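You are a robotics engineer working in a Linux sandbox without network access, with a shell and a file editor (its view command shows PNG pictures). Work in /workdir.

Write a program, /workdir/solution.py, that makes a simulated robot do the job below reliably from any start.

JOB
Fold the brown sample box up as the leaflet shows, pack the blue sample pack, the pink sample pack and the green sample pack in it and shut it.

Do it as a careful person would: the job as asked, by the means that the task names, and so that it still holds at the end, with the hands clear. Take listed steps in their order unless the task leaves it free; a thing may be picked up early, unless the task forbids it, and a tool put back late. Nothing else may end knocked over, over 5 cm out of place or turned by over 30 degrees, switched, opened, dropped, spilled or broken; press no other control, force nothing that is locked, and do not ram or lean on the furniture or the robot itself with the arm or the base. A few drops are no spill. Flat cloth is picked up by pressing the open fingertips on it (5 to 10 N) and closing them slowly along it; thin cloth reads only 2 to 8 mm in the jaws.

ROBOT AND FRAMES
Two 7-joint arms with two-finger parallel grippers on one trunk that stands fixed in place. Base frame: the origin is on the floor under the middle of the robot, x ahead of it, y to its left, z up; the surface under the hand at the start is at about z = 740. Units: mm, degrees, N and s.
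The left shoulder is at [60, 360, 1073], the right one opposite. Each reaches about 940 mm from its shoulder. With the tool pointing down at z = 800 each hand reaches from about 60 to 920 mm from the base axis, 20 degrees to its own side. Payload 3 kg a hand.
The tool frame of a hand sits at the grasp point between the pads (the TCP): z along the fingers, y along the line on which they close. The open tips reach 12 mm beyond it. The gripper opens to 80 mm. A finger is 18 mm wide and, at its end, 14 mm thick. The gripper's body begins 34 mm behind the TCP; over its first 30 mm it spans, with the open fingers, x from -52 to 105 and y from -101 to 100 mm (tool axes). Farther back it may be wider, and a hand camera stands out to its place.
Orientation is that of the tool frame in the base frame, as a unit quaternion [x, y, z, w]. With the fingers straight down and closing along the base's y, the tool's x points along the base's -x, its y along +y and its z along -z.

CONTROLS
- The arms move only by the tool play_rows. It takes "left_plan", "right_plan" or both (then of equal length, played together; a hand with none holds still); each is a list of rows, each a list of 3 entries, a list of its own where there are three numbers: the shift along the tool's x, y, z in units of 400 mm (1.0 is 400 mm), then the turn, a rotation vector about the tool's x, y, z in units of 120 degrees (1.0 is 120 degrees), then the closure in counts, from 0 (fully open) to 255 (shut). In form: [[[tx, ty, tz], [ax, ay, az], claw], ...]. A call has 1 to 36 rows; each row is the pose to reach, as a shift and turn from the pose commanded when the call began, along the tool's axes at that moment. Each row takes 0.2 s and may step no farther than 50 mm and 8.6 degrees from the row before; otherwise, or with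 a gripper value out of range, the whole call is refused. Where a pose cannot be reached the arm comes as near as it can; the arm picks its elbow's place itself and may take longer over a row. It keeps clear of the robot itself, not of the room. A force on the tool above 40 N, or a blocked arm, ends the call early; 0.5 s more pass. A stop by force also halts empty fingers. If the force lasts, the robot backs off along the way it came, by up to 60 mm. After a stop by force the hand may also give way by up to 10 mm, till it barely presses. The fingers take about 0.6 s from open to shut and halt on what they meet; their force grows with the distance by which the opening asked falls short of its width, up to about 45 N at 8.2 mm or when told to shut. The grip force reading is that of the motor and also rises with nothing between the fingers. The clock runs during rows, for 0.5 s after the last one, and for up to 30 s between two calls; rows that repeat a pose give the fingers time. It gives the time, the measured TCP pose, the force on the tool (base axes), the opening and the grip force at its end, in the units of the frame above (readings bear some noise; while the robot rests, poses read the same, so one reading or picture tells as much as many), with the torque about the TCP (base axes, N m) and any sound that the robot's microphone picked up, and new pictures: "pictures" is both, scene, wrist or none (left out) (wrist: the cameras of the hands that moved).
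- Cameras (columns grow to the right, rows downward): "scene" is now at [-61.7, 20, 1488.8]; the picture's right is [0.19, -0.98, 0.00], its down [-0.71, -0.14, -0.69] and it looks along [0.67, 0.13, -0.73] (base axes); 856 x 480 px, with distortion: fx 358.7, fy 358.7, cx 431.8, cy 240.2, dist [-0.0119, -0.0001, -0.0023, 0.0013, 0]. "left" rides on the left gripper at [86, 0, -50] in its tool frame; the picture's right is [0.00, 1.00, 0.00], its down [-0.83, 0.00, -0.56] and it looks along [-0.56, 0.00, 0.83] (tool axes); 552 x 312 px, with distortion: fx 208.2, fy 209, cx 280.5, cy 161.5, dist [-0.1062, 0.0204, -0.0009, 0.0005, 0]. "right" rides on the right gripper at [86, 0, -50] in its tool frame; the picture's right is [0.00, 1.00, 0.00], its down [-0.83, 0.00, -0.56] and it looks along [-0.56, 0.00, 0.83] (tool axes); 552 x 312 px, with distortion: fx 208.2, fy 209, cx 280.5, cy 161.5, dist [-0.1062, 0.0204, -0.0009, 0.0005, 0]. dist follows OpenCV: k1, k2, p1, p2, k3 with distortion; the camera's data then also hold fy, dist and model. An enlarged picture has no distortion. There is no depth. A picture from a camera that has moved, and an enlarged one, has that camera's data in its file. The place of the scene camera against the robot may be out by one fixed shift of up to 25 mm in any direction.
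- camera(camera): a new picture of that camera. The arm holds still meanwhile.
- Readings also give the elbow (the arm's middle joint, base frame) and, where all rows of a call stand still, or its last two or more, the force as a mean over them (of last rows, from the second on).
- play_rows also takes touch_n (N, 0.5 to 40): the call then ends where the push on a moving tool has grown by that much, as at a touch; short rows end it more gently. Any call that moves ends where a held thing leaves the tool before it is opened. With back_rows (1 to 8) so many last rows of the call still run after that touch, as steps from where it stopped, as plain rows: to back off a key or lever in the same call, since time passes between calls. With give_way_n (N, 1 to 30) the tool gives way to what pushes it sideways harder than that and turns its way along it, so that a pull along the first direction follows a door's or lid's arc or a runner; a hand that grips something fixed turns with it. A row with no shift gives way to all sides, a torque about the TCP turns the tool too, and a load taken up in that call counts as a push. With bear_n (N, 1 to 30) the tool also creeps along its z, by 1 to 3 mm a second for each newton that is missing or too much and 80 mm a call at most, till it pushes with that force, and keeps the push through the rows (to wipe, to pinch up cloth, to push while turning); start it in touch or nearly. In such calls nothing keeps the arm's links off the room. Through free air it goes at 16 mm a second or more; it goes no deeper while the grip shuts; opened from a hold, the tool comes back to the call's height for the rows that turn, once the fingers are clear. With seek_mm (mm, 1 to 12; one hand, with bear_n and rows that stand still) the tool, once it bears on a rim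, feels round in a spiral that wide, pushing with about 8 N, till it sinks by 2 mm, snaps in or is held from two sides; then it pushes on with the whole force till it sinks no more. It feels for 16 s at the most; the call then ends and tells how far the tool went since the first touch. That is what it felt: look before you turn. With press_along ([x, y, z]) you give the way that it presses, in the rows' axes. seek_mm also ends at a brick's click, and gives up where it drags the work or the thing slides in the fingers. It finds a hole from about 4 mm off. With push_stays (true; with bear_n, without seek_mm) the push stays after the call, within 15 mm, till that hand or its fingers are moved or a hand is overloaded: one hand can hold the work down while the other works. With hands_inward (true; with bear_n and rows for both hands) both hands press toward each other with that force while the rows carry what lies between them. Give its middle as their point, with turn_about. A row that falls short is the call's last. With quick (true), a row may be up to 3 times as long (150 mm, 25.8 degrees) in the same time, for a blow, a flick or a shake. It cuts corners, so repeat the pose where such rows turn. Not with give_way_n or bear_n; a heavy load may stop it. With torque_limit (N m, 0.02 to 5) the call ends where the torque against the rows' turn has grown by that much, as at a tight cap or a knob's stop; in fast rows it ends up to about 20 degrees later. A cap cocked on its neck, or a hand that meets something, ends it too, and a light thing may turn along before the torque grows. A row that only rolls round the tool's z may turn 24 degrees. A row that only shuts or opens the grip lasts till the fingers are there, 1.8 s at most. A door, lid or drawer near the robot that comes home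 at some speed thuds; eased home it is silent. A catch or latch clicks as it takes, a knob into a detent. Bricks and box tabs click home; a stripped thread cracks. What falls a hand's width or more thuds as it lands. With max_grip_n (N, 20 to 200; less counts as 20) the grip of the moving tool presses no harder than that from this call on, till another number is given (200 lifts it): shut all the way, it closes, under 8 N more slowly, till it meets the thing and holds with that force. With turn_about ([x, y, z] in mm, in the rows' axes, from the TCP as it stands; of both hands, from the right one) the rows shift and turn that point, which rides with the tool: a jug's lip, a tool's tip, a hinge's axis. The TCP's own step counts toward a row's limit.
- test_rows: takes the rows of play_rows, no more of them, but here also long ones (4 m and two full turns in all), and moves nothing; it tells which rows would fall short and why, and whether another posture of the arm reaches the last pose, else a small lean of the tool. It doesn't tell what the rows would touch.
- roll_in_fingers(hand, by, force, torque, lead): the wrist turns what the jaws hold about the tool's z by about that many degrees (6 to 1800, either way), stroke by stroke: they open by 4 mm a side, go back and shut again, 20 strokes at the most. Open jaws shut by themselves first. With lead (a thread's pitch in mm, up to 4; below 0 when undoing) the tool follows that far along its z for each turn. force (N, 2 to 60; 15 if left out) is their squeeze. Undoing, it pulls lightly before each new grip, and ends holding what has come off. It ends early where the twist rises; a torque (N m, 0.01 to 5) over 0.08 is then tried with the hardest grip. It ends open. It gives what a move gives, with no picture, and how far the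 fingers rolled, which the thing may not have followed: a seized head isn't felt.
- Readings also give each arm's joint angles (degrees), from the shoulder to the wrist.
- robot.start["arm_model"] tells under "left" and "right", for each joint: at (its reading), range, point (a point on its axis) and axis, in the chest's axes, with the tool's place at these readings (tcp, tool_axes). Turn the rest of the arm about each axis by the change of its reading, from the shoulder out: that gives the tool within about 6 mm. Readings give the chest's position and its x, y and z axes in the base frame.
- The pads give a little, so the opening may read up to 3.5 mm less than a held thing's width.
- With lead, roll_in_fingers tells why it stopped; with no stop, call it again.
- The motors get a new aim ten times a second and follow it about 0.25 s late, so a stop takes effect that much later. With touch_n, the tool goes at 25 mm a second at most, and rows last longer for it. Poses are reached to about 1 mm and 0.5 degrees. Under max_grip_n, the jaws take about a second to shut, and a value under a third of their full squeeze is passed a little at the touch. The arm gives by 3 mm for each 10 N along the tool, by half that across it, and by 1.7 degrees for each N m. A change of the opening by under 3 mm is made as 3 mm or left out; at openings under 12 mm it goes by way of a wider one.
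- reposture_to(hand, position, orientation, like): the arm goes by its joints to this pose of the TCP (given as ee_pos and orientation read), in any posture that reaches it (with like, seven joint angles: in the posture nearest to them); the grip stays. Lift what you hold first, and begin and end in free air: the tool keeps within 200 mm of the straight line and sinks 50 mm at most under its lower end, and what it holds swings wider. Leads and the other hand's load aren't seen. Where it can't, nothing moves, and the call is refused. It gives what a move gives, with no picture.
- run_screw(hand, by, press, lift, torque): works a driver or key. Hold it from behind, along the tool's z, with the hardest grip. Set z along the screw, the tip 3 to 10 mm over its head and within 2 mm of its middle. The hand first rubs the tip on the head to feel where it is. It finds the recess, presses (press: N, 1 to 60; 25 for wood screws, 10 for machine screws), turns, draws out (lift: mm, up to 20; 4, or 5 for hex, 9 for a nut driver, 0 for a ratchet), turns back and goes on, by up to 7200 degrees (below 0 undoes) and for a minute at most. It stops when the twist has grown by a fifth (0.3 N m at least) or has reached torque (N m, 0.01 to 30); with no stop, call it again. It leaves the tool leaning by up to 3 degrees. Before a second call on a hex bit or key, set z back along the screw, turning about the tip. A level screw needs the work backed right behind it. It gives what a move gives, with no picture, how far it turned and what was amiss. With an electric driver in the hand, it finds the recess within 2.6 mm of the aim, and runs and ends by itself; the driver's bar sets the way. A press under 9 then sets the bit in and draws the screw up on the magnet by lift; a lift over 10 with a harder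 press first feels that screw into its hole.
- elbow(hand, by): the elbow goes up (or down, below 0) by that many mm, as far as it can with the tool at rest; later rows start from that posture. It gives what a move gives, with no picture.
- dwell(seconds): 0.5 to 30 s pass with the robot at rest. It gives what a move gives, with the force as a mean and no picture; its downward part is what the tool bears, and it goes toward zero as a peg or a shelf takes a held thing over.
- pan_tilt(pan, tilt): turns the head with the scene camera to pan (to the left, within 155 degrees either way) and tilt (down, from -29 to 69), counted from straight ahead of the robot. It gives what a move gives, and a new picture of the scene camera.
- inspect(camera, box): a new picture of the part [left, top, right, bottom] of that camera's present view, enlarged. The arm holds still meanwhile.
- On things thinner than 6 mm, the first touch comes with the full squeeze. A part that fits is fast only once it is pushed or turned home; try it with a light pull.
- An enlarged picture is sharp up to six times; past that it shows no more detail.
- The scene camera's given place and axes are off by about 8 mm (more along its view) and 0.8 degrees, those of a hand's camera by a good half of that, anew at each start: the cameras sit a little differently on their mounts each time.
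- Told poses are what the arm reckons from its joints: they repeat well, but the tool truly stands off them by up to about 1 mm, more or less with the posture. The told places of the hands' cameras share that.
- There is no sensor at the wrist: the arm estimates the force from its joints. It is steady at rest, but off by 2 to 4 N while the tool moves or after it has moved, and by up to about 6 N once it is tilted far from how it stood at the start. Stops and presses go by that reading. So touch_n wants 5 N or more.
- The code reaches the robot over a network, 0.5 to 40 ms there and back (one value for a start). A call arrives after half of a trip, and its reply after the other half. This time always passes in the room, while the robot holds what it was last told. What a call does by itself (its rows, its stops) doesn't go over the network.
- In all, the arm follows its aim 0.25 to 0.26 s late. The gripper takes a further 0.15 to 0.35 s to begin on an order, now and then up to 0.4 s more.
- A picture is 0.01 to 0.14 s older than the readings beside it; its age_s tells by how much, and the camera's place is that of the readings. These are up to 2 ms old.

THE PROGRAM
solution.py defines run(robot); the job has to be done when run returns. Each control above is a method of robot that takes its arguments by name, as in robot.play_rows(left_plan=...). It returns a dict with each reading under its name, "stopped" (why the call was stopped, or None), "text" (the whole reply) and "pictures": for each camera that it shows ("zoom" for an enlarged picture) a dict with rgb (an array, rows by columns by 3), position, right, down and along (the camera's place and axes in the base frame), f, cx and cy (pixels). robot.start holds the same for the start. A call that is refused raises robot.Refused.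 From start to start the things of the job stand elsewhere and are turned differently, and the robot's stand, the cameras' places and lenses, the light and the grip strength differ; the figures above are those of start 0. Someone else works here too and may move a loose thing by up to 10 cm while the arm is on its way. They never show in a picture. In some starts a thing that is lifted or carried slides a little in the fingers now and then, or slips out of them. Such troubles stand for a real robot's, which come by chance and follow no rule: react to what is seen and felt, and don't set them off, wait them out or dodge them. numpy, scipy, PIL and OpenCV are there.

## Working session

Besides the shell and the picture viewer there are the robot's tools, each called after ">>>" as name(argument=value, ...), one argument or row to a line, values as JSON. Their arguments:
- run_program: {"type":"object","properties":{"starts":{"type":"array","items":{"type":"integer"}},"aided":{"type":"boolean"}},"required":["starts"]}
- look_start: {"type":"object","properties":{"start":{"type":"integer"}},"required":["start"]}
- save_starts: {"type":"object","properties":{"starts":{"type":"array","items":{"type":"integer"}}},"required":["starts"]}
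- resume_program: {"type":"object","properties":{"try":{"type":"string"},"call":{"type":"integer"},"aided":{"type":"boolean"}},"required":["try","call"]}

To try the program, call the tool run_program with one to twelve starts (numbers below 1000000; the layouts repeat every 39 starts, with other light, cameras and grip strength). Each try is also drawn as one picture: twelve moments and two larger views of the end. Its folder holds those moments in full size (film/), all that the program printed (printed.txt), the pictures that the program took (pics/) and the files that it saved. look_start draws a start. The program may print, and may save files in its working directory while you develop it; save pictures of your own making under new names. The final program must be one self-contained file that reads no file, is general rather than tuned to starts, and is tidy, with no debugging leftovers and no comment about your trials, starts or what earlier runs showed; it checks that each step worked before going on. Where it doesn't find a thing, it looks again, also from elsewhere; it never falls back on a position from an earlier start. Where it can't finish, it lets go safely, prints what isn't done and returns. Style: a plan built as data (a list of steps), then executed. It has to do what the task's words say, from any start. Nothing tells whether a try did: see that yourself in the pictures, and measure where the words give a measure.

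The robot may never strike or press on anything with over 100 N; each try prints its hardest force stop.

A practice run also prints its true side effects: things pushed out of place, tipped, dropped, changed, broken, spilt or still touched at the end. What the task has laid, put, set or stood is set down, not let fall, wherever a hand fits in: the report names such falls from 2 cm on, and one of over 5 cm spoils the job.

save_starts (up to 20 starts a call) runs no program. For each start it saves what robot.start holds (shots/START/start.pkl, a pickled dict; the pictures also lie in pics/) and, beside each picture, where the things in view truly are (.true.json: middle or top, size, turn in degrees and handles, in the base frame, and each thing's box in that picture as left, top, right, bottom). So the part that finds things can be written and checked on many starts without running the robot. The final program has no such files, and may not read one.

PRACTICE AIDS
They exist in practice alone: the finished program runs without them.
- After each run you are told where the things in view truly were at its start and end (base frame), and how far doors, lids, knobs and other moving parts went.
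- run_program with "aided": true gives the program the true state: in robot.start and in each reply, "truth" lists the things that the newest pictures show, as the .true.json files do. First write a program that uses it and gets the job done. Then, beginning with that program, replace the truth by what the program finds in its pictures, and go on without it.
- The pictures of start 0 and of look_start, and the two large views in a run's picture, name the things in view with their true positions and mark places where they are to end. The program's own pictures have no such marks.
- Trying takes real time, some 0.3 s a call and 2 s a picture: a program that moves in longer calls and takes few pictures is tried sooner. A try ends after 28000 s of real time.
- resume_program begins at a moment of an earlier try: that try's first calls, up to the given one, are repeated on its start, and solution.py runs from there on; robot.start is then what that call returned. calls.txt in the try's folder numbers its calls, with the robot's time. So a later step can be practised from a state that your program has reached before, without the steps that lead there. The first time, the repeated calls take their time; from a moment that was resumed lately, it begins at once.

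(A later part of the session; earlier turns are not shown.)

```bash
cd /workdir && sed -n 431,840p src/c_job.py
```

```text
    def seat_front_wall(self):
        arms, box = self.arms, self.eyes.box
        top = across(box, (-EAR_Y, WALL + CARD), 0, 0, 1, x=-10)
        self.approach({'left': top.raised(10)})
        self.hold_down('left', top, 27)
        arms.go('left', top.raised(25), step=5)

    def raise_back_wall(self):
        """The tray is tipped a little, so that a finger gets under the flap's edge and swings the lid up."""
        def pinch(tip, gap, up=0):
            point = vec(-END_Y, 0) + 3.4 * heading(tip) + (28 + up) * heading(tip + 90)
            return across(box, point, -tip, gap, -1)

        def finger(angle, overlap, tip=0):
            """The camera has to be on top, which takes the wrist near the end of its range."""
            edge = vec(-END_Y, 0) + 2 * END_Y * heading(tip) + (WALL + LID + FLAP) * heading(angle)
            pose = poking(box, edge - overlap * heading(max(angle, 50)), 40, 1, 1)
            return pose._replace(R=pose.R @ turn(UP, -13))

        arms, box = self.arms, self.eyes.box
        aside = box.R @ vec(0, 70, 0)
        self.approach({'left': pinch(0, 30).raised(40), 'right': finger(8, 36, 10).moved(aside)})
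        arms.go('left', pinch(0, 30), step=15)
        arms.grip('left', 0)
        arms.holder = 'left'
        arms.go('left', pinch(10, 0, 1))
        arms.go('right', finger(8, 36, 10), step=10)
        # The finger draws back as it lifts: pushed edgewise, the lid would buckle at its own crease.
        course = ((11, 35, 10), (14, 31, 6), (17, 27, 3), (20, 23, 0))
        arms.move({'left': [pinch(tip, 0, tip / 10) for _, _, tip in course], 'right': [finger(*c) for c in course]}, step=8)
        arms.go('right', *[finger(a, np.interp(a, (20, 50), (23, 16))) for a in sweep(25, 93, 5)], step=20)
        arms.wait(3)
        arms.go('right', *[finger(a, 16) for a in sweep(88, 25, 9)], finger(25, 16).moved(aside), step=30)
        arms.grip('left', 30)
        arms.go('left', pinch(0, 30, 60))

    def level_tray(self):
        """Takes the tipped tray by its front wall and sets it down."""
        def pinch(tip, gap, up=0):
            point = vec(END_Y, 0) + (END_Y + EAR_Y) * heading(180 - tip) + (28 + up) * heading(90 - tip)
            return across(self.eyes.box, point, tip, gap, -1)

        arms, tip = self.arms, self.eyes.angles['floor']
        self.approach({'left': pinch(tip, 36, 40)})
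        arms.go('left', pinch(tip, 36), step=15)
        arms.grip('left', 0)
        arms.go('left', *[pinch(a, 0) for a in sweep(tip, 6, 4)])
        arms.feel('left', pinch(0, 0, -8), 6)
        arms.grip('left', 30)
        arms.go('left', pinch(0, 30, 60))

    # ---- packing

    def obstacles(self, colour, height):
        """The panels and the other packs that rise more than so far over this pack's underside."""
        eyes = self.eyes
        bodies = solids(placed_panels(eyes.box, eyes.angles))
        bodies += [pack.corners() for c, pack in eyes.packs.items() if c != colour]
        return [body for body in bodies if body[:, 2].max() > TABLE + eyes.packs[colour].underside + height]

    def room_for_jaws(self, colour, shift=0):
        """Further up, where the walls can meet them, the fingers are thicker than at their tips."""
        jaws = jaws_round(self.eyes.packs[colour]) + shift
        return min([np.inf] + [clearance(jaws, body) - thicker for height, thicker in ((GRIP_HEIGHT, 0), (35, 12))
                               for body in self.obstacles(colour, height)])

    def drag_pack(self, colour, shift):
        """A fingertip rests lightly on the pack and takes it along; the hand leans where it has to."""
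        arms, pack = self.arms, self.eyes.packs[colour]
        camera, lean, angle = (-1, 0), (0, 0), 0
        if not in_upright_reach(pack.origin):
            lean = unit(SHOULDER['left'] - pack.origin[:2]) * np.sign(reach('left', pack.origin) - np.mean(UPRIGHT_REACH))
            camera, angle = -lean, 35
        touch = pressing(Frame(pack.x, pack.y, 0), 6 * unit(shift)[:2], camera, lean, angle, pack.underside + PACK[2])
        arms.travel({'left': touch.raised(10)})
        if not arms.feel('left', touch.raised(-4), 5):
            raise Trouble(f'the {colour} pack is not where it was seen')
        arms.go('left', arms.aim['left'].raised(-1.5))
        arms.go('left', arms.aim['left'].moved(shift), step=5)
        arms.go('left', arms.aim['left'].raised(10), step=4)
        arms.go('left', arms.aim['left'].raised(50))

    def draw_clear(self, colour):
        """Drags the pack by the shortest free way to where an upright hand has room to grip it."""
        def shifts(step, turn_by):
            around = (vec(*heading(a), 0) * way for way in range(15, 300, step) for a in range(0, 360, turn_by))
            return [shift for shift in around if self.eyes.on_table(pack.origin + shift, 45)]

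        def free(a, b, margin):
            swept = np.concatenate([footprint(pack) + a + (b - a) * share for share in (0.2, 1)])
            return all(clearance(swept, body) > min(room, margin) - 1 for body, room in bodies)

        pack = self.eyes.packs[colour]
        bodies = [(body, clearance(footprint(pack), body)) for body in self.obstacles(colour, 1)]
        goals = [shift for shift in shifts(10, 10)
                 if in_upright_reach(pack.origin + shift, 30) and self.room_for_jaws(colour, shift) > 4]
        straight = (goal for goal in goals if free(0, goal, 4))
        corners = (shift for shift in shifts(30, 15)[::-1]
                   if reach('left', pack.origin + shift) < reach('left', pack.origin) and free(0, shift, 10)
                   and any(free(shift, goal, 10) for goal in goals[::3]))
        shift = next(chain(straight, corners), None)
        if shift is None:
            raise Trouble(f'the {colour} pack is hemmed in')
        self.drag_pack(colour, shift)
        self.arms.park()
        self.eyes.look()

    def hover_over(self, colour):
        """Comes down over the pack, and follows it if it is moved meanwhile."""
        pack, height = self.eyes.packs[colour], 70
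        for _ in range(6):
            self.arms.travel({'left': grasp(pack, 60).raised(height)}, 0)
            last, pack = pack, self.eyes.pack_below('left', colour)
            steady = np.linalg.norm(pack.origin - last.origin) < (15 if height == 70 else 5)
            if steady and height < 70:
                return pack
            height = 45 if steady else 70
        raise Trouble(f'the {colour} pack does not keep still')

    def pick(self, colour):
        if not in_upright_reach(self.eyes.packs[colour].origin):
            self.draw_clear(colour)
        arms, pack = self.arms, self.hover_over(colour)
        if self.room_for_jaws(colour) < -1:
            self.draw_clear(colour)
            pack = self.hover_over(colour)
        pose = grasp(pack, np.clip(50 + 2 * self.room_for_jaws(colour), 48, 62))
        arms.go('left', pose.raised(45), pose.raised(18), step=20)
        if arms.feel('left', pose, 8):
            raise Trouble(f'the fingers met something beside the {colour} pack')
        arms.grip('left', 0, max_grip_n=25)
        self.check_grip(colour)

    def check_grip(self, colour):
        if abs(self.arms.width('left') - PACK[1]) > 6:
            raise Trouble(f'the {colour} pack is not in the fingers')

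    def carry(self, goal, sag):
        """Takes the held pack to above goal, just over the other packs and, near the box, over its walls."""
        tray, poses = self.eyes.box.to_base([(x, y, 0) for x in (-140, 140) for y in (-85, 320)]), []
        for pose in self.arms.crossing('left', goal, goal.p[2], 16):
            height = sag + np.interp(clearance(pose.p[None], tray), (62, 100), (WALL + 13, PACK[2] + 8))
            poses.append(pose._replace(p=vec(*pose.p[:2], TABLE + height + GRIP_HEIGHT + TIP)))
        self.arms.go('left', *poses)

    def lower(self, colour, place):
        """Brings the held pack down at place; tells whether it got there.  One that leant is pressed level."""
        arms, pose, sag = self.arms, grasp(place, 0), self.eyes.packs[colour].underside
        self.carry(pose, sag)
        self.check_grip(colour)
        held = self.eyes.pack_in_hand('left', colour)
        pose = pose.moved(-pose.R[:, 0] * (pose.R[:, 0] @ (held.origin - arms.measured('left').p)))
        arms.go('left', pose._replace(p=vec(*pose.p[:2], arms.aim['left'].p[2])))
        arms.feel('left', pose.raised(-2), 7)
        if sag > 2 * CARD and (arms.measured('left').p - pose.p)[2] > 5:
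            arms.feel('left', pose.raised(-2), 14)
        return (arms.measured('left').p - pose.p)[2] < 14

    def put(self, colour, place):
        """Sets the held pack down at place or, if something is in the way there, back where it was."""
        arms, arrived = self.arms, self.lower(colour, place)
        if not arrived:
            self.lower(colour, self.eyes.packs[colour])
        arms.grip('left', PACK[1] + 4.5, max_grip_n=200)
        arms.go('left', arms.aim['left'].raised(25), step=8)
        arms.go('left', arms.aim['left'].raised(45))
        if not arrived:
            raise Trouble(f'the {colour} pack met something on its way down')

    def pack(self, colour, x):
        self.pick(colour)
        box = self.eyes.box
        self.put(colour, Pack(*box.to_base((x, 4, 0))[:2], box.yaw + 90, CARD))

    def push_packs_over(self):
        """Slides the first two packs toward the far side, which leaves room for the third."""
        def finger(x):
            return box.tool(vec(x + HALF_PAD, y, 9), -UP, vec(1, 0, 0))

        box = self.eyes.box
        x, y, _ = self.place_of('pink')
        self.approach({'left': finger(x + PACK[1] / 2 + 7).raised(55)})
        if self.arms.feel('left', finger(x + PACK[1] / 2 + 7), 8):
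            raise Trouble('the fingers met something beside the pink pack')
        self.arms.go('left', finger(2), step=5)
        self.arms.go('left', finger(9), finger(9).raised(70), step=20)

    def packs_under_the_wings(self):
        return [colour for colour in COLOURS if abs(self.place_of(colour)[0]) > 56]

    def centre_pack(self):
        colour = self.packs_under_the_wings()[0]
        x = self.place_of(colour)[0]
        self.drag_pack(colour, self.eyes.box.R @ vec(np.sign(x) * 48 - x, 0, 0))

    # ---- shutting

    def shut_lid(self):
        """The right hand swings the lid over while the left one guides the flap in."""
        def push(wall, lid, lean, along):
            return poking(box, on_lid(wall, lid, along), lean, -1, 1 if wall + lid < 180 - lean else -1)

        def straddle(lid, gap=60):
            """One finger behind the back wall, the other one on the lid."""
            behind = vec(END_Y + 1, 39)
            offset, along = on_lid(90, lid, 0) - behind, heading(90 + lid)
            reach_on = -offset @ along + np.sqrt((offset @ along) ** 2 - offset @ offset + gap ** 2)
            chord = offset + reach_on * along
            return across(box, behind + chord / 2, np.degrees(np.arctan2(chord[1], -chord[0])), gap, -1)

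        def spread(along, lean, gap):
            """The leading finger keeps the lid bent over while the other one passes above the crease."""
            return across(box, on_lid(90, 48, along) + (FINGER + gap / 2) * heading(-lean), lean, gap, -1)

        def guide(lid, flap, out=CARD / 2):
            return poking(box, on_flap(lid, flap, 23, out), -20, 1, -1)

        arms, box, wall, bent = self.arms, self.eyes.box, self.eyes.angles['back wall'], self.eyes.angles['lid']
        if bent < 30:
            swing = [push(a, 0, 40, 130) for a in sweep(max(wall - 18, 5), 90, 10)]
            swing += [push(90, lid, 45, 130 - lid) for lid in (10, 20, 30)]
        else:
            # A lid that is bent already is pushed low down, or its wings would catch on the ears.
            swing = [push(a, bent + 6, 46, 32) for a in sweep(wall, 90, 8)]
        hold = poking(box, (-83, 51), -40, 1, -0.6)
        self.approach({'left': hold.raised(8), 'right': swing[0].moved(box.R @ vec(0, 40, 0))}, 220)
        self.hold_down('left', hold.raised(1), 10)
        arms.go('right', *swing, push(90, 45, 45, 85), step=25)
        arms.go('right', across(box, on_lid(90, 45, 75), 45, 0, -1))
        course = ((89, 36, 30), (89, 28, 60), (80, 28, 76), (66, 28, 76), (66, 38, 76), (66, 45, 70))
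        arms.go('right', *[spread(*c) for c in course], straddle(50), step=10)
        arms.go('left', hold.raised(10), poking(box, (-130, 75), -40, 1, -1), poking(box, (-130, 190), -20, 1, -1))
        arms.go('left', guide(50, 55, 20), guide(50, 62), step=20)
        course = ((55, 75), (62, 88), (68, 99), (74, 100), (79, 99))
        arms.move({'left': [guide(*c) for c in course], 'right': [straddle(c[0]) for c in course]}, step=6)
        arms.go('right', straddle(82), straddle(85), step=4)
        arms.go('left', poking(box, (-120, 90), -20, 1, -1))
        arms.go('right', *[straddle(lid) for lid in (90, 93, 96)], step=4)
        arms.park('left')
        off = straddle(92)
        arms.go('right', off.moved(-off.R[:, 2] * 8), off.moved(-off.R[:, 2] * 80), step=8)

    # ---- checks

    def folded(self, least, *names):
        return all(self.eyes.angles[name] >= least for name in names)

    def is_shut(self):
        return self.eyes.angles['back wall'] + self.eyes.angles['lid'] > 175

    def place_of(self, colour):
        return self.eyes.box.to_local(self.eyes.packs[colour].origin)

    def off_the_tray(self, colour):
        return clearance(footprint(self.eyes.packs[colour]), footprint(self.eyes.box, 2 * SIDE_X, 2 * END_Y)) > 12

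    def packed(self, colour, most):
        """The pack lies square in the tray, on the near side of those packed before it and short of x = most."""
        least = max([-75] + [self.place_of(c)[0] + PACK[1] - 7 for c in COLOURS[:COLOURS.index(colour)]])
        (x, y, _), askew = self.place_of(colour), wrap(self.eyes.packs[colour].yaw - self.eyes.box.yaw - 90, 180)
        return least < x < most and abs(y - 4) < 17 and abs(askew) < 12


RIGHT_OF_ROBOT = (0, -1)
GRIP_HEIGHT = 7.5             # of the fingertips over the underside of a gripped pack
UPRIGHT_REACH = (320, 775)    # from the shoulder, for a hand that points straight down at the table


def panel(side, name):
    return ('near ' if side > 0 else 'far ') + name


def reach(hand, point):
    return np.linalg.norm(point[:2] - SHOULDER[hand])


def in_upright_reach(point, margin=0):
    return UPRIGHT_REACH[0] + margin < reach('left', point) < UPRIGHT_REACH[1] - margin


def footprint(frame, length=PACK[0], width=PACK[1]):
    return frame.to_base([(a * length / 2, b * width / 2, 0) for a in (-1, 1) for b in (-1, 1)])


def jaws_round(pack):
    """The footprint of jaws that stand open 8 mm to either side of the pack."""
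    return footprint(pack, 2 * HALF_PAD, PACK[1] + 2 * (8 + FINGER))


def grasp(pack, gap):
    camera = 1 if abs(wrap(pack.yaw - 80)) < 90 else -1
    return pack.tool(vec(0, 0, pack.underside + GRIP_HEIGHT), -UP, vec(camera, 0, 0), gap)


# --------------------------------------------------------------------------------- the plan

# A step is done when its check holds; act(attempt) is tried until then, at most tries times.  Its
# shapes are angles at which it may leave panels; those that all of them name are measured after it.
# Its needs are steps that set right whatever has been disturbed since.
Step = namedtuple('Step', 'what act check shapes tries needs', defaults=[(), 4, ()])

LATCHED = {'front wall': 90, 'wall top': 87, 'inner wall': 93, 'near side': 89, 'far side': 89,
           'near front ear': 90, 'far front ear': 90}
RESTING = [{'floor': 0, 'back wall': 35}, {'floor': 32, 'back wall': 0}]    # on its floor, or on its lid
PART_ROLLED = [{'front wall': 50, 'wall top': 41, 'inner wall': bend} for bend in (0, 63)]
LID_SHAPES = [{'back wall': wall, 'lid': lid, 'flap': flap} for wall, lid, flap in ((88, 93, 87), (48, 40, 58), (46, 22, 54))]


def make_plan(job):
    eyes = job.eyes

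    def fold(what, act, names, usual, least):
        return Step(what, act, partial(job.folded, least, *names), [dict.fromkeys(names, usual)], 5)

    def crease(name, top, usual, least, dwell=4):
        def act(attempt):
            job.crease(name, top + min(4 * attempt, 11) * (eyes.angles[name] > 0.8 * usual), dwell)
        return fold(f'fold the {name} up', act, [name], usual, least)._replace(tries=8)

    def lid_crease(name, top, usual, least, dwell=4):
        return crease(name, top, usual, least, dwell)._replace(shapes=[{**rest, name: usual} for rest in RESTING])

    def pack(colour, x, most, *needs):
        aside = Step(f'take the {colour} pack out again', lambda k: job.lay_aside(colour), partial(job.off_the_tray, colour))
        return Step(f'pack the {colour} pack', lambda k: job.pack(colour, x), partial(job.packed, colour, most),
                    tries=8, needs=(aside, *needs))

    def clear(margin):
        return Step('clear the packs off the work place', lambda k: job.clear_packs(),
                    lambda: not job.packs_in_the_way(margin), tries=10)

    def slide(what, route, distance, angle):
        return Step(what, lambda k: job.slide_box(route()), lambda: eyes.box.near(route()[-1], distance, angle),
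                    needs=(level,))

    def needing(needs, *steps):
        return [step._replace(needs=(*needs, *step.needs)) for step in steps]

    first, second = (panel(side * facing_side(eyes.box), 'side') for side in (1, -1))
    front_ears, back_ears = ([panel(side, f'{end} ear') for side in (1, -1)] for end in ('front', 'back'))
    level = Step('set the tray down', lambda k: job.level_tray(), lambda: not job.folded(10, 'floor'), RESTING)
    blue = pack('blue', -36, -29)
    room = Step('make room for the green pack', lambda k: job.push_packs_over(), lambda: job.place_of('pink')[0] < -14)
    nearer = Step('bring the blank within reach', lambda k: job.drag_blank(), job.first_side_in_reach, tries=6)
    return [
        clear(8),
        *needing([clear(0), nearer], crease(first, 142, 78, 70)),
        *needing([clear(0)], slide('lay the blank square', job.blank_route, 10, 2.5)),
        *needing(
            [clear(-5), slide('put the blank back', job.blank_route, 30, 6)],
            crease(second, 142, 78, 70),
            fold('fold the front ears in', lambda k: job.fold_ears(-1, 68), front_ears, 80, 68),
            fold('fold the back ears in', lambda k: job.fold_ears(1, 60), back_ears, 80, 60),
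            fold('lift the front wall', lambda k: job.lift_front_wall(), ['front wall'], 21, 14),
            Step('roll the inner wall over', lambda k: job.roll_front_wall(), partial(job.folded, 80, 'front wall'),
                 [LATCHED, *PART_ROLLED]),
            Step('click the tabs in', lambda k: job.seat_front_wall(), lambda: job.arms.clicks >= 2, tries=2),
            fold('press the back ears in', lambda k: job.press_back_ears(84), back_ears, 88, 84),
            fold('raise the back wall', lambda k: job.raise_back_wall(), ['back wall'], 36, 25),
            lid_crease('near wing', 161, 89, 84),
            lid_crease('far wing', 160, 89, 84),
            lid_crease('flap', 102, 54, 45, 0.5)),
        level,
        slide('set the tray well on the table', lambda: [job.berth], 15, 4),
        *needing(
            [slide('put the tray back', lambda: [job.berth], 30, 6)],
            blue,
            pack('pink', 26, 40, blue),
            room,
            pack('green', 42, 75, room),
            Step('leave room for the wings', lambda k: job.centre_pack(), lambda: not job.packs_under_the_wings()),
            Step('shut the lid', lambda k: job.shut_lid(), job.is_shut, LID_SHAPES, 6)),
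    ]


def carry_out(job, step):
    for attempt in range(step.tries):
        if step.check():
            return True
        for need in step.needs:
            carry_out(job, need)
        try:
            step.act(attempt)
            job.arms.park()
            job.trouble = ''
        except Trouble as trouble:
            job.trouble = str(trouble)
            print(f'{step.what}: {trouble}')
            job.arms.let_go()
        job.eyes.look(step.shapes)
    return step.check()


def run(robot):
    job = Job(robot)
    plan = []
    try:
        for hand in HANDS:
            job.arms.settle(hand)
        job.eyes.survey()
        job.choose_station()
        plan = make_plan(job)
        while plan and carry_out(job, plan[0]):
            plan.pop(0)
    except Trouble as trouble:
        print(trouble)
    if plan:
        print('Not done:', '; '.join(step.what for step in plan))
```

```bash
cd /workdir && cat src/b_eyes.py
```

```text
# ------------------------------------------------------------------------- model of the box

def mirrored(outline):
    return [(-x, y) for x, y in outline]


def symmetric(half):
    return half + mirrored(half[::-1])


def both_sides(name, parent, outline):
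    """A pair of panels; {} in the parent's name stands for the side."""
    return {f'{side} {name}': (parent.format(side), points)
            for side, points in (('near', outline), ('far', mirrored(outline)))}


# Each panel's parent and its outline on the flat blank, from one end of its crease to the other.
# The crease between the floor and the back wall stays on the table, and their angles count from it.
OUTLINES = {
    'floor': ('table', symmetric([(91.5, 81.6), (91.5, -81.6)])),
    **both_sides('side', 'floor', [(91.5, -78.2), (139.6, -78.2), (139.6, 78.2), (91.5, 78.2)]),
    **both_sides('front ear', '{} side', [(95, -78.2), (95, -139), (127.7, -139), (137.7, -119), (137.7, -78.2)]),
    **both_sides('back ear', '{} side', [(95, 78.2), (95, 134), (127.7, 134), (137.7, 114), (137.7, 78.2)]),
    'front wall': ('floor', symmetric([(93, -81.6), (93, -129.7)])),
    'wall top': ('front wall', symmetric([(88.5, -129.7), (88.5, -136.5)])),
    'inner wall': ('wall top', symmetric([(88.5, -136.5), (86, -184.5)])),
    'back wall': ('table', symmetric([(91.5, 81.6), (91.5, 129.7)])),
    'lid': ('back wall', symmetric([(87, 129.7), (87, 282.7)])),
    **both_sides('wing', 'lid', [(87, 133.5), (101, 141), (116, 158), (127, 180), (127, 262), (87, 276)]),
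    'flap': ('lid', symmetric([(83, 282.7), (70.5, 322)])),
}


class Panel:
    """A convex piece of the blank, in the box frame as it lies flat."""

    def __init__(self, parent, outline):
        points = np.array([(x, y, CARD / 2) for x, y in outline])
        edges = np.roll(points, -1, axis=0) - points
        normals = np.cross(edges, UP) / np.linalg.norm(edges, axis=1, keepdims=True)
        self.normals = normals * np.sign(normals[0] @ (points[0] - points.mean(0)))
        self.limits = (self.normals * points).sum(1)
        self.parent, self.hinge = parent, points[0]
        self.axis = np.cross(UP, self.normals[-1])
        self.corners = np.concatenate([points - UP * CARD / 2, points + UP * CARD / 2])
        samples = [(start + unit(edge) * way, normal) for start, edge, normal in zip(points, edges, self.normals)
                   for way in np.arange(RIM_STEP / 2, np.linalg.norm(edge), RIM_STEP)]
        self.rim, self.outward = map(np.array, zip(*samples))

    def contains(self, points):
        return (points @ self.normals.T < self.limits).all(1)

    def rim_clear_of(self, panels, distance):
        """The points of the rim, and their normals, that have none of these panels so far beyond them."""
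        free = ~np.any([panel.contains(self.rim + self.outward * distance) for panel in panels], axis=0)
        return self.rim[free], self.outward[free]


RIM_STEP = 2.5
PANELS = {name: Panel(*entry) for name, entry in OUTLINES.items()}
CUT_EDGES = {name: panel.rim_clear_of(PANELS.values(), 0.3) for name, panel in PANELS.items()}
BLANK_OUTLINE = [np.concatenate(part) for part in zip(*(p.rim_clear_of(PANELS.values(), 9) for p in PANELS.values()))]


def placed_panels(box, angles):
    """Turn and shift that take each panel from the flat blank to the base frame."""
    places = {}
    for name, panel in PANELS.items():
        (R, shift), fold = places.get(panel.parent, (box.R, box.origin)), turn(panel.axis, angles[name])
        places[name] = R @ fold, shift + R @ (panel.hinge - fold @ panel.hinge)
    return places


def solids(places):
    return [PANELS[name].corners @ R.T + shift for name, (R, shift) in places.items()]


def visible_cut_edges(places, eye):
    """Points on the cut edges that can be seen from eye, and how squarely each one is seen."""
    points = np.concatenate([CUT_EDGES[name][0] @ R.T + shift for name, (R, shift) in places.items()])
    normals = np.concatenate([CUT_EDGES[name][1] @ R.T for name, (R, _) in places.items()])
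    rays = (eye - points) / np.linalg.norm(eye - points, axis=1, keepdims=True)
    facing = (rays * normals).sum(1)
    points, rays, facing = points[facing > 0], rays[facing > 0], facing[facing > 0]
    for name, (R, shift) in places.items():
        start, way = (points - shift) @ R, rays @ R
        length = (CARD / 2 - start[:, 2]) / (way[:, 2] + 1e-9)
        facing[(length > 0.5) & PANELS[name].contains(start + way * length[:, None])] = 0
    return points, facing


class Pack(Frame):
    """A pack with the middle of its underside so far over the table, and one end raised by pitch."""

    def __init__(self, x, y, yaw, underside=0.0, pitch=0.0):
        super().__init__(x, y, yaw)
        self.underside, self.pitch = underside, pitch

    def corners(self):
        signs = [(a, b, c) for a in (-1, 1) for b in (-1, 1) for c in (-1, 1)]
        corners = signs * (vec(*PACK) / 2 - 0.7) @ turn((0, 1, 0), self.pitch)
        return self.to_base(corners + UP * (self.underside + PACK[2] / 2))


# ---------------------------------------------------------------------------------- pictures

# A tint is a pair of log colour ratios, which shade and exposure leave alone; these count from the table's.
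TINT_AXES = np.array([(0.75, 1), (-1, 0), (0.25, -1)], np.float32)
ROOM_TINT = (0.065, 0.05)       # the median of a wide view
TINTS = {'table': (0, 0), 'card': (0.12, 0.5), 'blue': (-0.11, -0.52), 'pink': (0.32, 0.22), 'green': (-0.24, -0.09)}

GRID = 4.0       # mm per cell in a map of the table
MAP_X, MAP_Y = np.meshgrid(np.arange(150, 1100, GRID), np.arange(-900, 750, GRID), indexing='ij')


def sample(image, pixels, outside=0.0):
    pixels = np.asarray(pixels, np.float32)
    grid = pixels if pixels.ndim == 3 else pixels[None]
    return cv2.remap(image, grid, None, cv2.INTER_LINEAR, borderValue=outside).reshape(pixels.shape[:-1] + image.shape[2:])


def filled(shape, outlines):
    """A mask of the convex hulls of these sets of pixels."""
    mask = np.zeros(shape, np.uint8)
    for pixels in outlines:
        cv2.fillConvexPoly(mask, cv2.convexHull((np.clip(pixels, -4000, 4000) * 16).astype(np.int32)), 1, shift=4)
    return mask


def disc(radius):
    return cv2.getStructuringElement(cv2.MORPH_ELLIPSE, (2 * radius + 1,) * 2)


def climb(score, start, steps, halvings=3):
    """Searches along one value after the other, in ever smaller steps; gives the best values and their score."""
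    values, best = np.array(start, float), score(start)
    for level in range(halvings + 1):
        for _ in range(6):
            before = best
            for step in np.diag(steps)[np.flatnonzero(steps)] / 2 ** level:
                for sign in (1, -1):
                    while (trial := score(values + sign * step)) > best:
                        values, best = values + sign * step, trial
            if best == before:
                break
    return values, best


class Camera:
    """What is learnt about a camera: how it sits on its mount (shift, then turn) and the tint it gives the table."""

    def __init__(self, spread):
        self.spread, self.error, self.tint = np.repeat(spread, 3), np.zeros(6), np.zeros(2)


class View:
    """A picture without distortion, and the camera that took it."""

    def __init__(self, picture, camera):
        self.camera, rgb = camera, picture['rgb']
        self.K = np.array([(picture['f'], 0, picture['cx']), (0, picture.get('fy', picture['f']), picture['cy']), (0, 0, 1)])
        if 'dist' in picture:
            rgb = cv2.undistort(rgb, self.K, vec(*picture['dist']))
        self.told_place = vec(*picture['position'])
        self.told_axes = np.column_stack([picture[axis] for axis in ('right', 'down', 'along')])
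        levels = np.log(cv2.GaussianBlur(rgb.astype(np.float32), (0, 0), 0.8) + 4)
        self.shape, self.light, self.tint = rgb.shape[:2], levels.mean(2), levels @ TINT_AXES
        self.correct(camera.error)

    def correct(self, error):
        self.eye = self.told_place + self.told_axes @ error[:3]
        self.axes = self.told_axes @ Rotation.from_rotvec(np.radians(error[3:])).as_matrix()

    def project(self, points):
        rays = (points - self.eye) @ self.axes @ self.K.T
        return rays[..., :2] / np.maximum(rays[..., 2:], 1)

    def on_level(self, rays, height):
        return self.eye + rays * (TABLE + height - self.eye[2]) / np.minimum(rays[..., 2:], -1e-3)

    def points_at(self, pixels, height):
        return self.on_level(np.insert(pixels, 2, 1, axis=-1) @ np.linalg.inv(self.K).T @ self.axes.T, height)

    def from_above(self, image, height=0):
        return sample(image, self.project(np.dstack([MAP_X, MAP_Y, np.full_like(MAP_X, TABLE + height)])))

    def likeness(self, name):
        """From 1 for pixels of this tint to -1 for those of another one."""
        tint = self.tint - self.camera.tint.astype(np.float32)
        off = {n: np.hypot(tint[..., 0] - a, tint[..., 1] - b) for n, (a, b) in TINTS.items()}
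        own, size = off.pop(name), np.hypot(*TINTS[name])
        rival = np.minimum(np.min(list(off.values()), axis=0), size)
        return np.clip((rival - own) / size * 1.6, -1, 1).astype(np.float32)

    def covered(self, bodies):
        return filled(self.shape, [self.project(corners) for corners in bodies])

    def learn_tint(self, card):
        self.camera.tint = np.median(self.tint[self.covered(card) > 0], axis=0) - TINTS['card']


# ---------------------------------------------------------------------------- finding the box

def search_table(view, angles, near, yaws):
    """Where on the table a box of this shape covers most card, to a few mm and degrees, and what share."""
    half = int(360 / GRID)
    card = np.pad(view.from_above(view.likeness('card')), half)
    found = []
    for yaw in yaws:
        shadows = [view.on_level(corners - view.eye, 0) - near.origin
                   for corners in solids(placed_panels(Frame(near.x, near.y, yaw), angles))]
        stencil = filled((2 * half + 1,) * 2, [points[:, 1::-1] / GRID + half for points in shadows])
        _, score, _, (column, line) = cv2.minMaxLoc(cv2.matchTemplate(card, stencil.astype(np.float32), cv2.TM_CCORR))
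        found.append((score - abs(wrap(yaw - near.yaw)), Frame(MAP_X[line, column], MAP_Y[line, column], yaw),
                      score / stencil.sum()))
    return max(found, key=lambda entry: entry[0])[1:]


Fit = namedtuple('Fit', 'score box angles')


class BoxMatcher:
    """Scores a box against an enlarged picture: card within its outline, dotted flutes along its cut edges."""

    def __init__(self, view):
        self.view, self.card = view, view.likeness('card')
        xx, yy, xy = (cv2.Sobel(view.light, cv2.CV_32F, *order) for order in ((2, 0), (0, 2), (1, 1)))
        dots = cv2.GaussianBlur(np.sqrt(np.abs(xx * yy - xy * xy)), (0, 0), 1.3)
        self.flutes = np.minimum(dots, 0.4) * cv2.dilate((self.card > 0).astype(np.uint8), disc(3)) - 0.08

    def score(self, box, angles):
        places = placed_panels(box, angles)
        mask = self.view.covered(solids(places))
        points, facing = visible_cut_edges(places, self.view.eye)
        edges = sample(self.flutes, self.view.project(points)) @ np.minimum(2 * facing, 1)
        return cv2.mean(self.card, mask)[0] * cv2.countNonZero(mask) + 80 * edges

    def refine(self, box, angles, names, step):
        def unpack(values):
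            return Frame(*values[:3]), {**angles, **dict(zip(names, values[3:]))}

        values, score = climb(lambda v: self.score(*unpack(v)), [box.x, box.y, box.yaw] + [angles[n] for n in names],
                              step * vec(1, 1, 0.5, *[1.5] * len(names)), 2)
        return Fit(score, *unpack(values))

    def fit(self, box, angles, loose):
        """Each loose panel is tried at all angles, and taken to be at another one only for a clear gain."""
        score, box, angles = self.refine(box, angles, [], 3)
        for name in loose:
            trials = [{**angles, name: angle} for angle in np.arange(0, 112, 2.5)]
            gains = [self.score(box, trial) - 4 * min(abs(trial[name] - angles[name]), 20) for trial in trials]
            if max(gains) > score:
                angles = trials[np.argmax(gains)]
                score = self.score(box, angles)
        return self.refine(box, angles, loose, 1.5)


def outline_in(view, blank, reach_px):
    """Points of the flat blank's outline, with the place and the normal of the edge that the view shows for each."""
    points, outward = BLANK_OUTLINE
    hidden_face = ((view.eye - blank.to_base(points)) * (outward @ blank.R.T)).sum(1) < 0
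    points = points + UP * CARD / 2 * hidden_face[:, None]
    pixels = view.project(blank.to_base(points))
    along = view.project(blank.to_base(points + np.cross(UP, outward))) - pixels
    normals = along[:, ::-1] * (1, -1) / np.linalg.norm(along, axis=1, keepdims=True)
    normals *= np.sign(((view.project(blank.to_base(points + outward)) - pixels) * normals).sum(1, keepdims=True))
    ways = np.linspace(-reach_px, reach_px, 41)
    profiles = sample(view.likeness('card'), pixels[:, None] + ways[:, None] * normals[:, None], np.nan)
    clean = (profiles[:, :5].mean(1) > 0.4) & (profiles[:, -5:].mean(1) < -0.4) & np.isfinite(profiles).all(1)
    edge = pixels + normals * reach_px * profiles.mean(1, keepdims=True)
    return points[clean], edge[clean], normals[clean]


def calibrate(views, blanks):
    """Finds the blank's place and each camera's error together, from the outline in all the views."""
    cameras = list(dict.fromkeys(view.camera for view in views))
    spread = np.concatenate([camera.spread for camera in cameras])

    def misses(values):
        blank, errors = Frame(*values[:3]), dict(zip(cameras, values[3:].reshape(-1, 6)))
        found = [values[3:] / spread]
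        for view, (points, edge, normals) in zip(views, outlines):
            view.correct(errors[view.camera])
            off = ((view.project(blank.to_base(points)) - edge) * normals).sum(1)
            found.append(0.5 * off / (1 + off ** 2) ** 0.25)
        return np.concatenate(found)

    values = np.concatenate([(blanks[-1].x, blanks[-1].y, blanks[-1].yaw)] + [camera.error for camera in cameras])
    for reach_px in (9, 5, 4):
        outlines = [outline_in(view, blank, reach_px) for view, blank in zip(views, blanks)]
        values = least_squares(misses, values).x
        miss = np.sqrt(np.mean(misses(values) ** 2))
        blanks = [Frame(*values[:3])] * len(views)
    for camera, error in zip(cameras, values[3:].reshape(-1, 6)):
        camera.error = error
    return blanks[0] if miss < 0.4 and min(len(points) for points, _, _ in outlines) > 100 else None


def bare_table(view):
    """The cells of the map that show the table, which is greener than what is round it."""
    redness = view.from_above(view.tint[..., 0] - np.float32(view.camera.tint[0]) - 0.03)
    return cv2.GaussianBlur(redness, (0, 0), 1.0) < -0.002


def table_edges(table):
    """x of the table's front edge and y of its left one."""
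    xs, ys = MAP_X[:, 0], MAP_Y[0]
    share = table[:, (ys > -600) & (ys < 280)].mean(1)
    steps = (share[6:] - share[:-6])[xs[3:-3] < 650]
    front = xs[3 + np.argmax(np.convolve(steps, np.ones(5), 'same'))] + 12     # its front face is in view too
    share = table[(xs > front + 10) & (xs < front + 300)].mean(0)
    steps = (share[:-6] - share[6:]) * (ys[3:-3] > 150)
    return front, ys[3 + np.argmax(np.convolve(steps, np.ones(5), 'same'))]


# -------------------------------------------------------------------------- finding the packs

def pack_patches(view, allowed, height=PACK[2]):
    """For each colour, the hull of the patch at an allowed place that has the most of it."""
    patches, taken = {}, np.zeros(view.shape, np.uint8)
    for colour in ('pink', 'green', 'blue'):       # blue comes last: all labels have a blue band
        likeness = view.likeness(colour)
        pixels = cv2.medianBlur(((likeness > 0) & (taken == 0)).astype(np.uint8), 3)
        _, labels, stats, _ = cv2.connectedComponentsWithStats(cv2.dilate(pixels, disc(6)))
        most = 450       # mm2
        for label in np.flatnonzero(stats[1:, cv2.CC_STAT_AREA] > 250) + 1:
            patch = (labels == label) & (pixels > 0)
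            hull = cv2.convexHull(np.argwhere(patch)[:, ::-1].astype(np.float32))[:, 0]
            points, fill = view.points_at(hull, height), likeness[patch].sum() / max(cv2.contourArea(hull), 1)
            area = cv2.contourArea(points[:, :2].astype(np.float32))
            if fill > 0.15 and most < area * fill and area < 15000 and allowed(points.mean(0)):
                most, patches[colour] = area * fill, hull
        if colour in patches:
            taken |= cv2.dilate(filled(view.shape, [patches[colour]]), disc(1))
    return patches


def rough_pack(view, patch, underside=0):
    (x, y), (a, b), angle = cv2.minAreaRect(view.points_at(patch, underside + 13)[:, :2].astype(np.float32))
    return Pack(x, y, angle if a > b else angle + 90, underside)


class Sighting:
    """A pack's patch in a view; hidden marks where something nearer may cover more of it."""

    def __init__(self, view, patch, hidden=0):
        inside = filled(view.shape, [patch])
        self.view, self.area = view, inside.sum()
        self.worth = cv2.GaussianBlur(np.where(inside, 1, hidden - 1.0).astype(np.float32), (0, 0), 1.0)

    def score(self, pack):
        mask = self.view.covered([pack.corners()])
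        return cv2.mean(self.worth, mask)[0] * cv2.countNonZero(mask) / self.area


def fit_pack(sightings, guess, steps):
    """Lays the pack's outline on its patches; steps are along it, across it, in yaw, in height and in pitch."""
    def unpack(values):
        return Pack(*guess.to_base((*values[:2], 0))[:2], *values[2:])

    values, score = climb(lambda v: np.mean([sighting.score(unpack(v)) for sighting in sightings]),
                          (0, 0, guess.yaw, guess.underside, guess.pitch), steps)
    return unpack(values), score


# -------------------------------------------------------------------------------------- eyes

class Eyes:
    """Keeps track of the table, the box and the packs."""

    def __init__(self, arms):
        self.arms = arms
        self.cameras = {'scene': Camera((15, 0.8)), 'left': Camera((4, 0.45)), 'right': Camera((4, 0.45))}
        self.edge = self.left = self.box = None     # the table's front edge and left edge, the box frame
        self.obstacles = None                       # points taken up by the leaflet, or beyond the table
        self.angles, self.packs, self.sightings = dict.fromkeys(PANELS, 0.0), {}, {}
        self.window = self.card_seen = None         # the last close look at the box

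    def view(self, camera):
        return View(self.arms.call('camera', camera=camera)['pictures'][camera], self.cameras[camera])

    def enlarged(self):
        return View(self.arms.call('inspect', camera='scene', box=self.window)['pictures']['zoom'], self.cameras['scene'])

    def close_look(self, wide, bodies):
        pixels = wide.project(np.concatenate(bodies))
        size = np.array([250, 140])
        corner = np.clip((pixels.min(0) + pixels.max(0) - size) / 2, 0, wide.shape[::-1] - size).astype(int)
        self.window = [*corner.tolist(), *(corner + size).tolist()]
        view = self.enlarged()
        self.card_seen = cv2.dilate((view.likeness('card') > -0.3).astype(np.uint8), disc(2))
        return view

    def box_in_place(self):
        """A box that has been moved shows card where there was none."""
        fresh = ((self.enlarged().likeness('card') > 0.4) & (self.card_seen == 0)).astype(np.uint8)
        return cv2.morphologyEx(fresh, cv2.MORPH_OPEN, disc(1)).sum() < 200

    def view_from_above(self, hand, target, bearing):
        """The hand's camera looks at target from this bearing, as far as the arm reaches."""
        way = target[:2] + 110 * heading(bearing) - SHOULDER[hand]
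        place = SHOULDER[hand] + unit(way) * min(np.linalg.norm(way), 740)
        self.arms.travel({hand: Pose(vec(*place, TABLE + 240), axes(-UP, vec(*(place - target[:2]), 0)), 80)}, 240)
        self.arms.wait(0.5)
        return self.view(hand)

    def find_blank(self):
        for pan in (-4, -4, -35, 25):
            wide = View(self.arms.call('pan_tilt', pan=pan, tilt=48)['pictures']['scene'], self.cameras['scene'])
            wide.camera.tint = np.median(wide.tint, axis=(0, 1)) - ROOM_TINT
            blank, share = search_table(wide, self.angles, Frame(600, -100, 180), range(0, 360, 3))
            if share > 0.5:
                return wide, blank
        raise Trouble('the flat box is nowhere to be seen')

    def blank_in(self, view, rough):
        """The card also tells the camera's colour cast."""
        view.learn_tint(solids(placed_panels(rough, self.angles)))
        blank, _ = search_table(view, self.angles, rough, rough.yaw + np.arange(-4, 5))
        view.learn_tint(solids(placed_panels(blank, self.angles)))
        return blank

    def survey(self):
        """Finds the flat blank, and learns the cameras' errors by looking at it from several sides."""
        for _ in range(3):
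            wide, rough = self.find_blank()
            views = [self.close_look(wide, solids(placed_panels(rough, self.angles)))]
            for hand, bearings in (('right', (290, 225, 160)), ('left', (110, 190))):
                views += [self.view_from_above(hand, rough.to_base((0, 70, 0)), bearing) for bearing in bearings]
                self.arms.park(hand)
            if self.box_in_place():
                self.box = calibrate(views, [self.blank_in(view, rough) for view in views])
                if self.box:
                    return self.map_table()
        raise Trouble('the views of the flat box do not agree')

    def map_table(self):
        view = self.view('scene')
        table = bare_table(view)
        self.edge, self.left = table_edges(table)
        self.look()
        bodies = solids(placed_panels(self.box, self.angles)) + [pack.corners() for pack in self.packs.values()]
        known = view.from_above(cv2.dilate(view.covered(bodies), disc(2))) > 0
        unknown = (~table & ~known & (MAP_X > self.edge + 100)).astype(np.uint8)
        large = cv2.morphologyEx(unknown, cv2.MORPH_OPEN, disc(10)) > 0
        self.obstacles = np.column_stack([MAP_X[large], MAP_Y[large]])

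    def look(self, shapes=()):
        """Measures the box and the packs anew; shapes are the angles that some panels may have got to."""
        wide = self.view('scene')
        loose = [name for name in PANELS if shapes and all(name in shape for shape in shapes)]
        if self.angles['back wall'] > 10 and 'back wall' not in loose:
            loose.insert(0, 'back wall')      # it sags under the lid's weight
        guesses = [{**self.angles, **shape} for shape in ({}, *shapes)]
        found = [search_table(wide, angles, self.box, self.box.yaw + np.arange(-180, 180, 4)) for angles in guesses]
        (box, share), angles = max(zip(found, guesses), key=lambda entry: entry[0][1])
        if share < 0.3:
            raise Trouble('the box is nowhere to be seen')
        close = self.close_look(wide, solids(placed_panels(box, angles)))
        matcher = BoxMatcher(close)
        _, self.box, self.angles = max((matcher.fit(box, angles, loose) for (box, _), angles in zip(found, guesses)),
                                       key=lambda fit: fit.score)
        if self.angles['lid'] < 10:
            self.find_packs(wide, close)

    def on_table(self, point, margin=-35):
        return self.edge + margin < point[0] < self.edge + 560 and -800 < point[1] < self.left - margin

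    def in_tray(self, pack):
        x, y, _ = self.box.to_local(pack.origin)
        return abs(x) < SIDE_X and abs(y) < END_Y

    def lying_flat(self, view, patch):
        return rough_pack(view, patch, CARD * self.in_tray(rough_pack(view, patch)))

    def packs_in(self, view):
        """The packs that lie wholly within the view, taken to lie flat, each with its sighting."""
        def distance(points):
            return np.linalg.norm((points.mean(0) - view.eye)[:2])

        patches, found = pack_patches(view, self.on_table), {}
        walls = [body for body in solids(placed_panels(self.box, self.angles)) if body[:, 2].max() > TABLE + 15]
        rough = {colour: self.lying_flat(view, patch) for colour, patch in patches.items()}
        for colour, patch in patches.items():
            if patch.min() > 3 and (patch.max(0) < np.subtract(view.shape[::-1], 4)).all():
                nearer = [body for body in walls + [pack.corners() for pack in rough.values()]
                          if distance(body) < distance(rough[colour].corners()) - 10]
                sighting = Sighting(view, patch, view.covered(nearer))
                found[colour] = fit_pack([sighting], rough[colour], (4, 4, 4, 0, 0))[0], sighting
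        return found

    def find_packs(self, *views):
        """Later views count for more.  A pack in the tray may be covered; for any other, the left hand looks round."""
        found = {c: (pack, self.sightings[c]) for c, pack in self.packs.items() if self.in_tray(pack)}
        for view in views:
            found.update(self.packs_in(view))
        for x, y, bearing in ((170, 300, 150), (170, 50, 150), (330, 100, 130), (170, -250, 120)):
            if len(found) < len(COLOURS):
                found = {**self.packs_in(self.view_from_above('left', vec(self.edge + x, y), bearing)), **found}
        self.arms.park()
        if len(found) < len(COLOURS):
            raise Trouble(' and '.join(f'the {c} pack' for c in COLOURS if c not in found) + ' cannot be found')
        for colour in COLOURS:
            self.packs[colour], self.sightings[colour] = found[colour]

    def pack_below(self, hand, colour):
        """A pack whose outline is not that of a flat one leans on something; the earlier view then helps."""
        view, last = self.view(hand), self.packs[colour]
        patch = pack_patches(view, lambda point: np.linalg.norm(point - last.origin) < 200).get(colour)
        if patch is None:
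            raise Trouble(f'the {colour} pack is no longer there')
        sighting, start = Sighting(view, patch), rough_pack(view, patch, 25)
        pack, score = fit_pack([sighting], self.lying_flat(view, patch), (4, 4, 4, 0, 0))
        if score < 0.86:
            both = [sighting, self.sightings[colour]]
            fits = [fit_pack(both, Pack(start.x, start.y, yaw, 25, 25), (4,) * 5) for yaw in range(0, 360, 45)]
            raised, better = max(fits, key=lambda fit: fit[1])
            if better > score and raised.underside > pack.underside + 5:
                pack = raised
        self.packs[colour] = pack
        return pack

    def pack_in_hand(self, hand, colour):
        """Where the held pack is; it may have slid along the pads."""
        view, pose = self.view(hand), self.arms.measured(hand)
        held = Pack(*pose.p[:2], np.degrees(np.arctan2(pose.R[1, 0], pose.R[0, 0])), pose.p[2] - TABLE - TIP - GRIP_HEIGHT)
        patch = pack_patches(view, lambda point: True, held.underside + PACK[2] / 2).get(colour)
        if patch is None or self.packs[colour].pitch:
            return held
        return fit_pack([Sighting(view, patch)], held, (6, 0, 0, 0, 0))[0]
```

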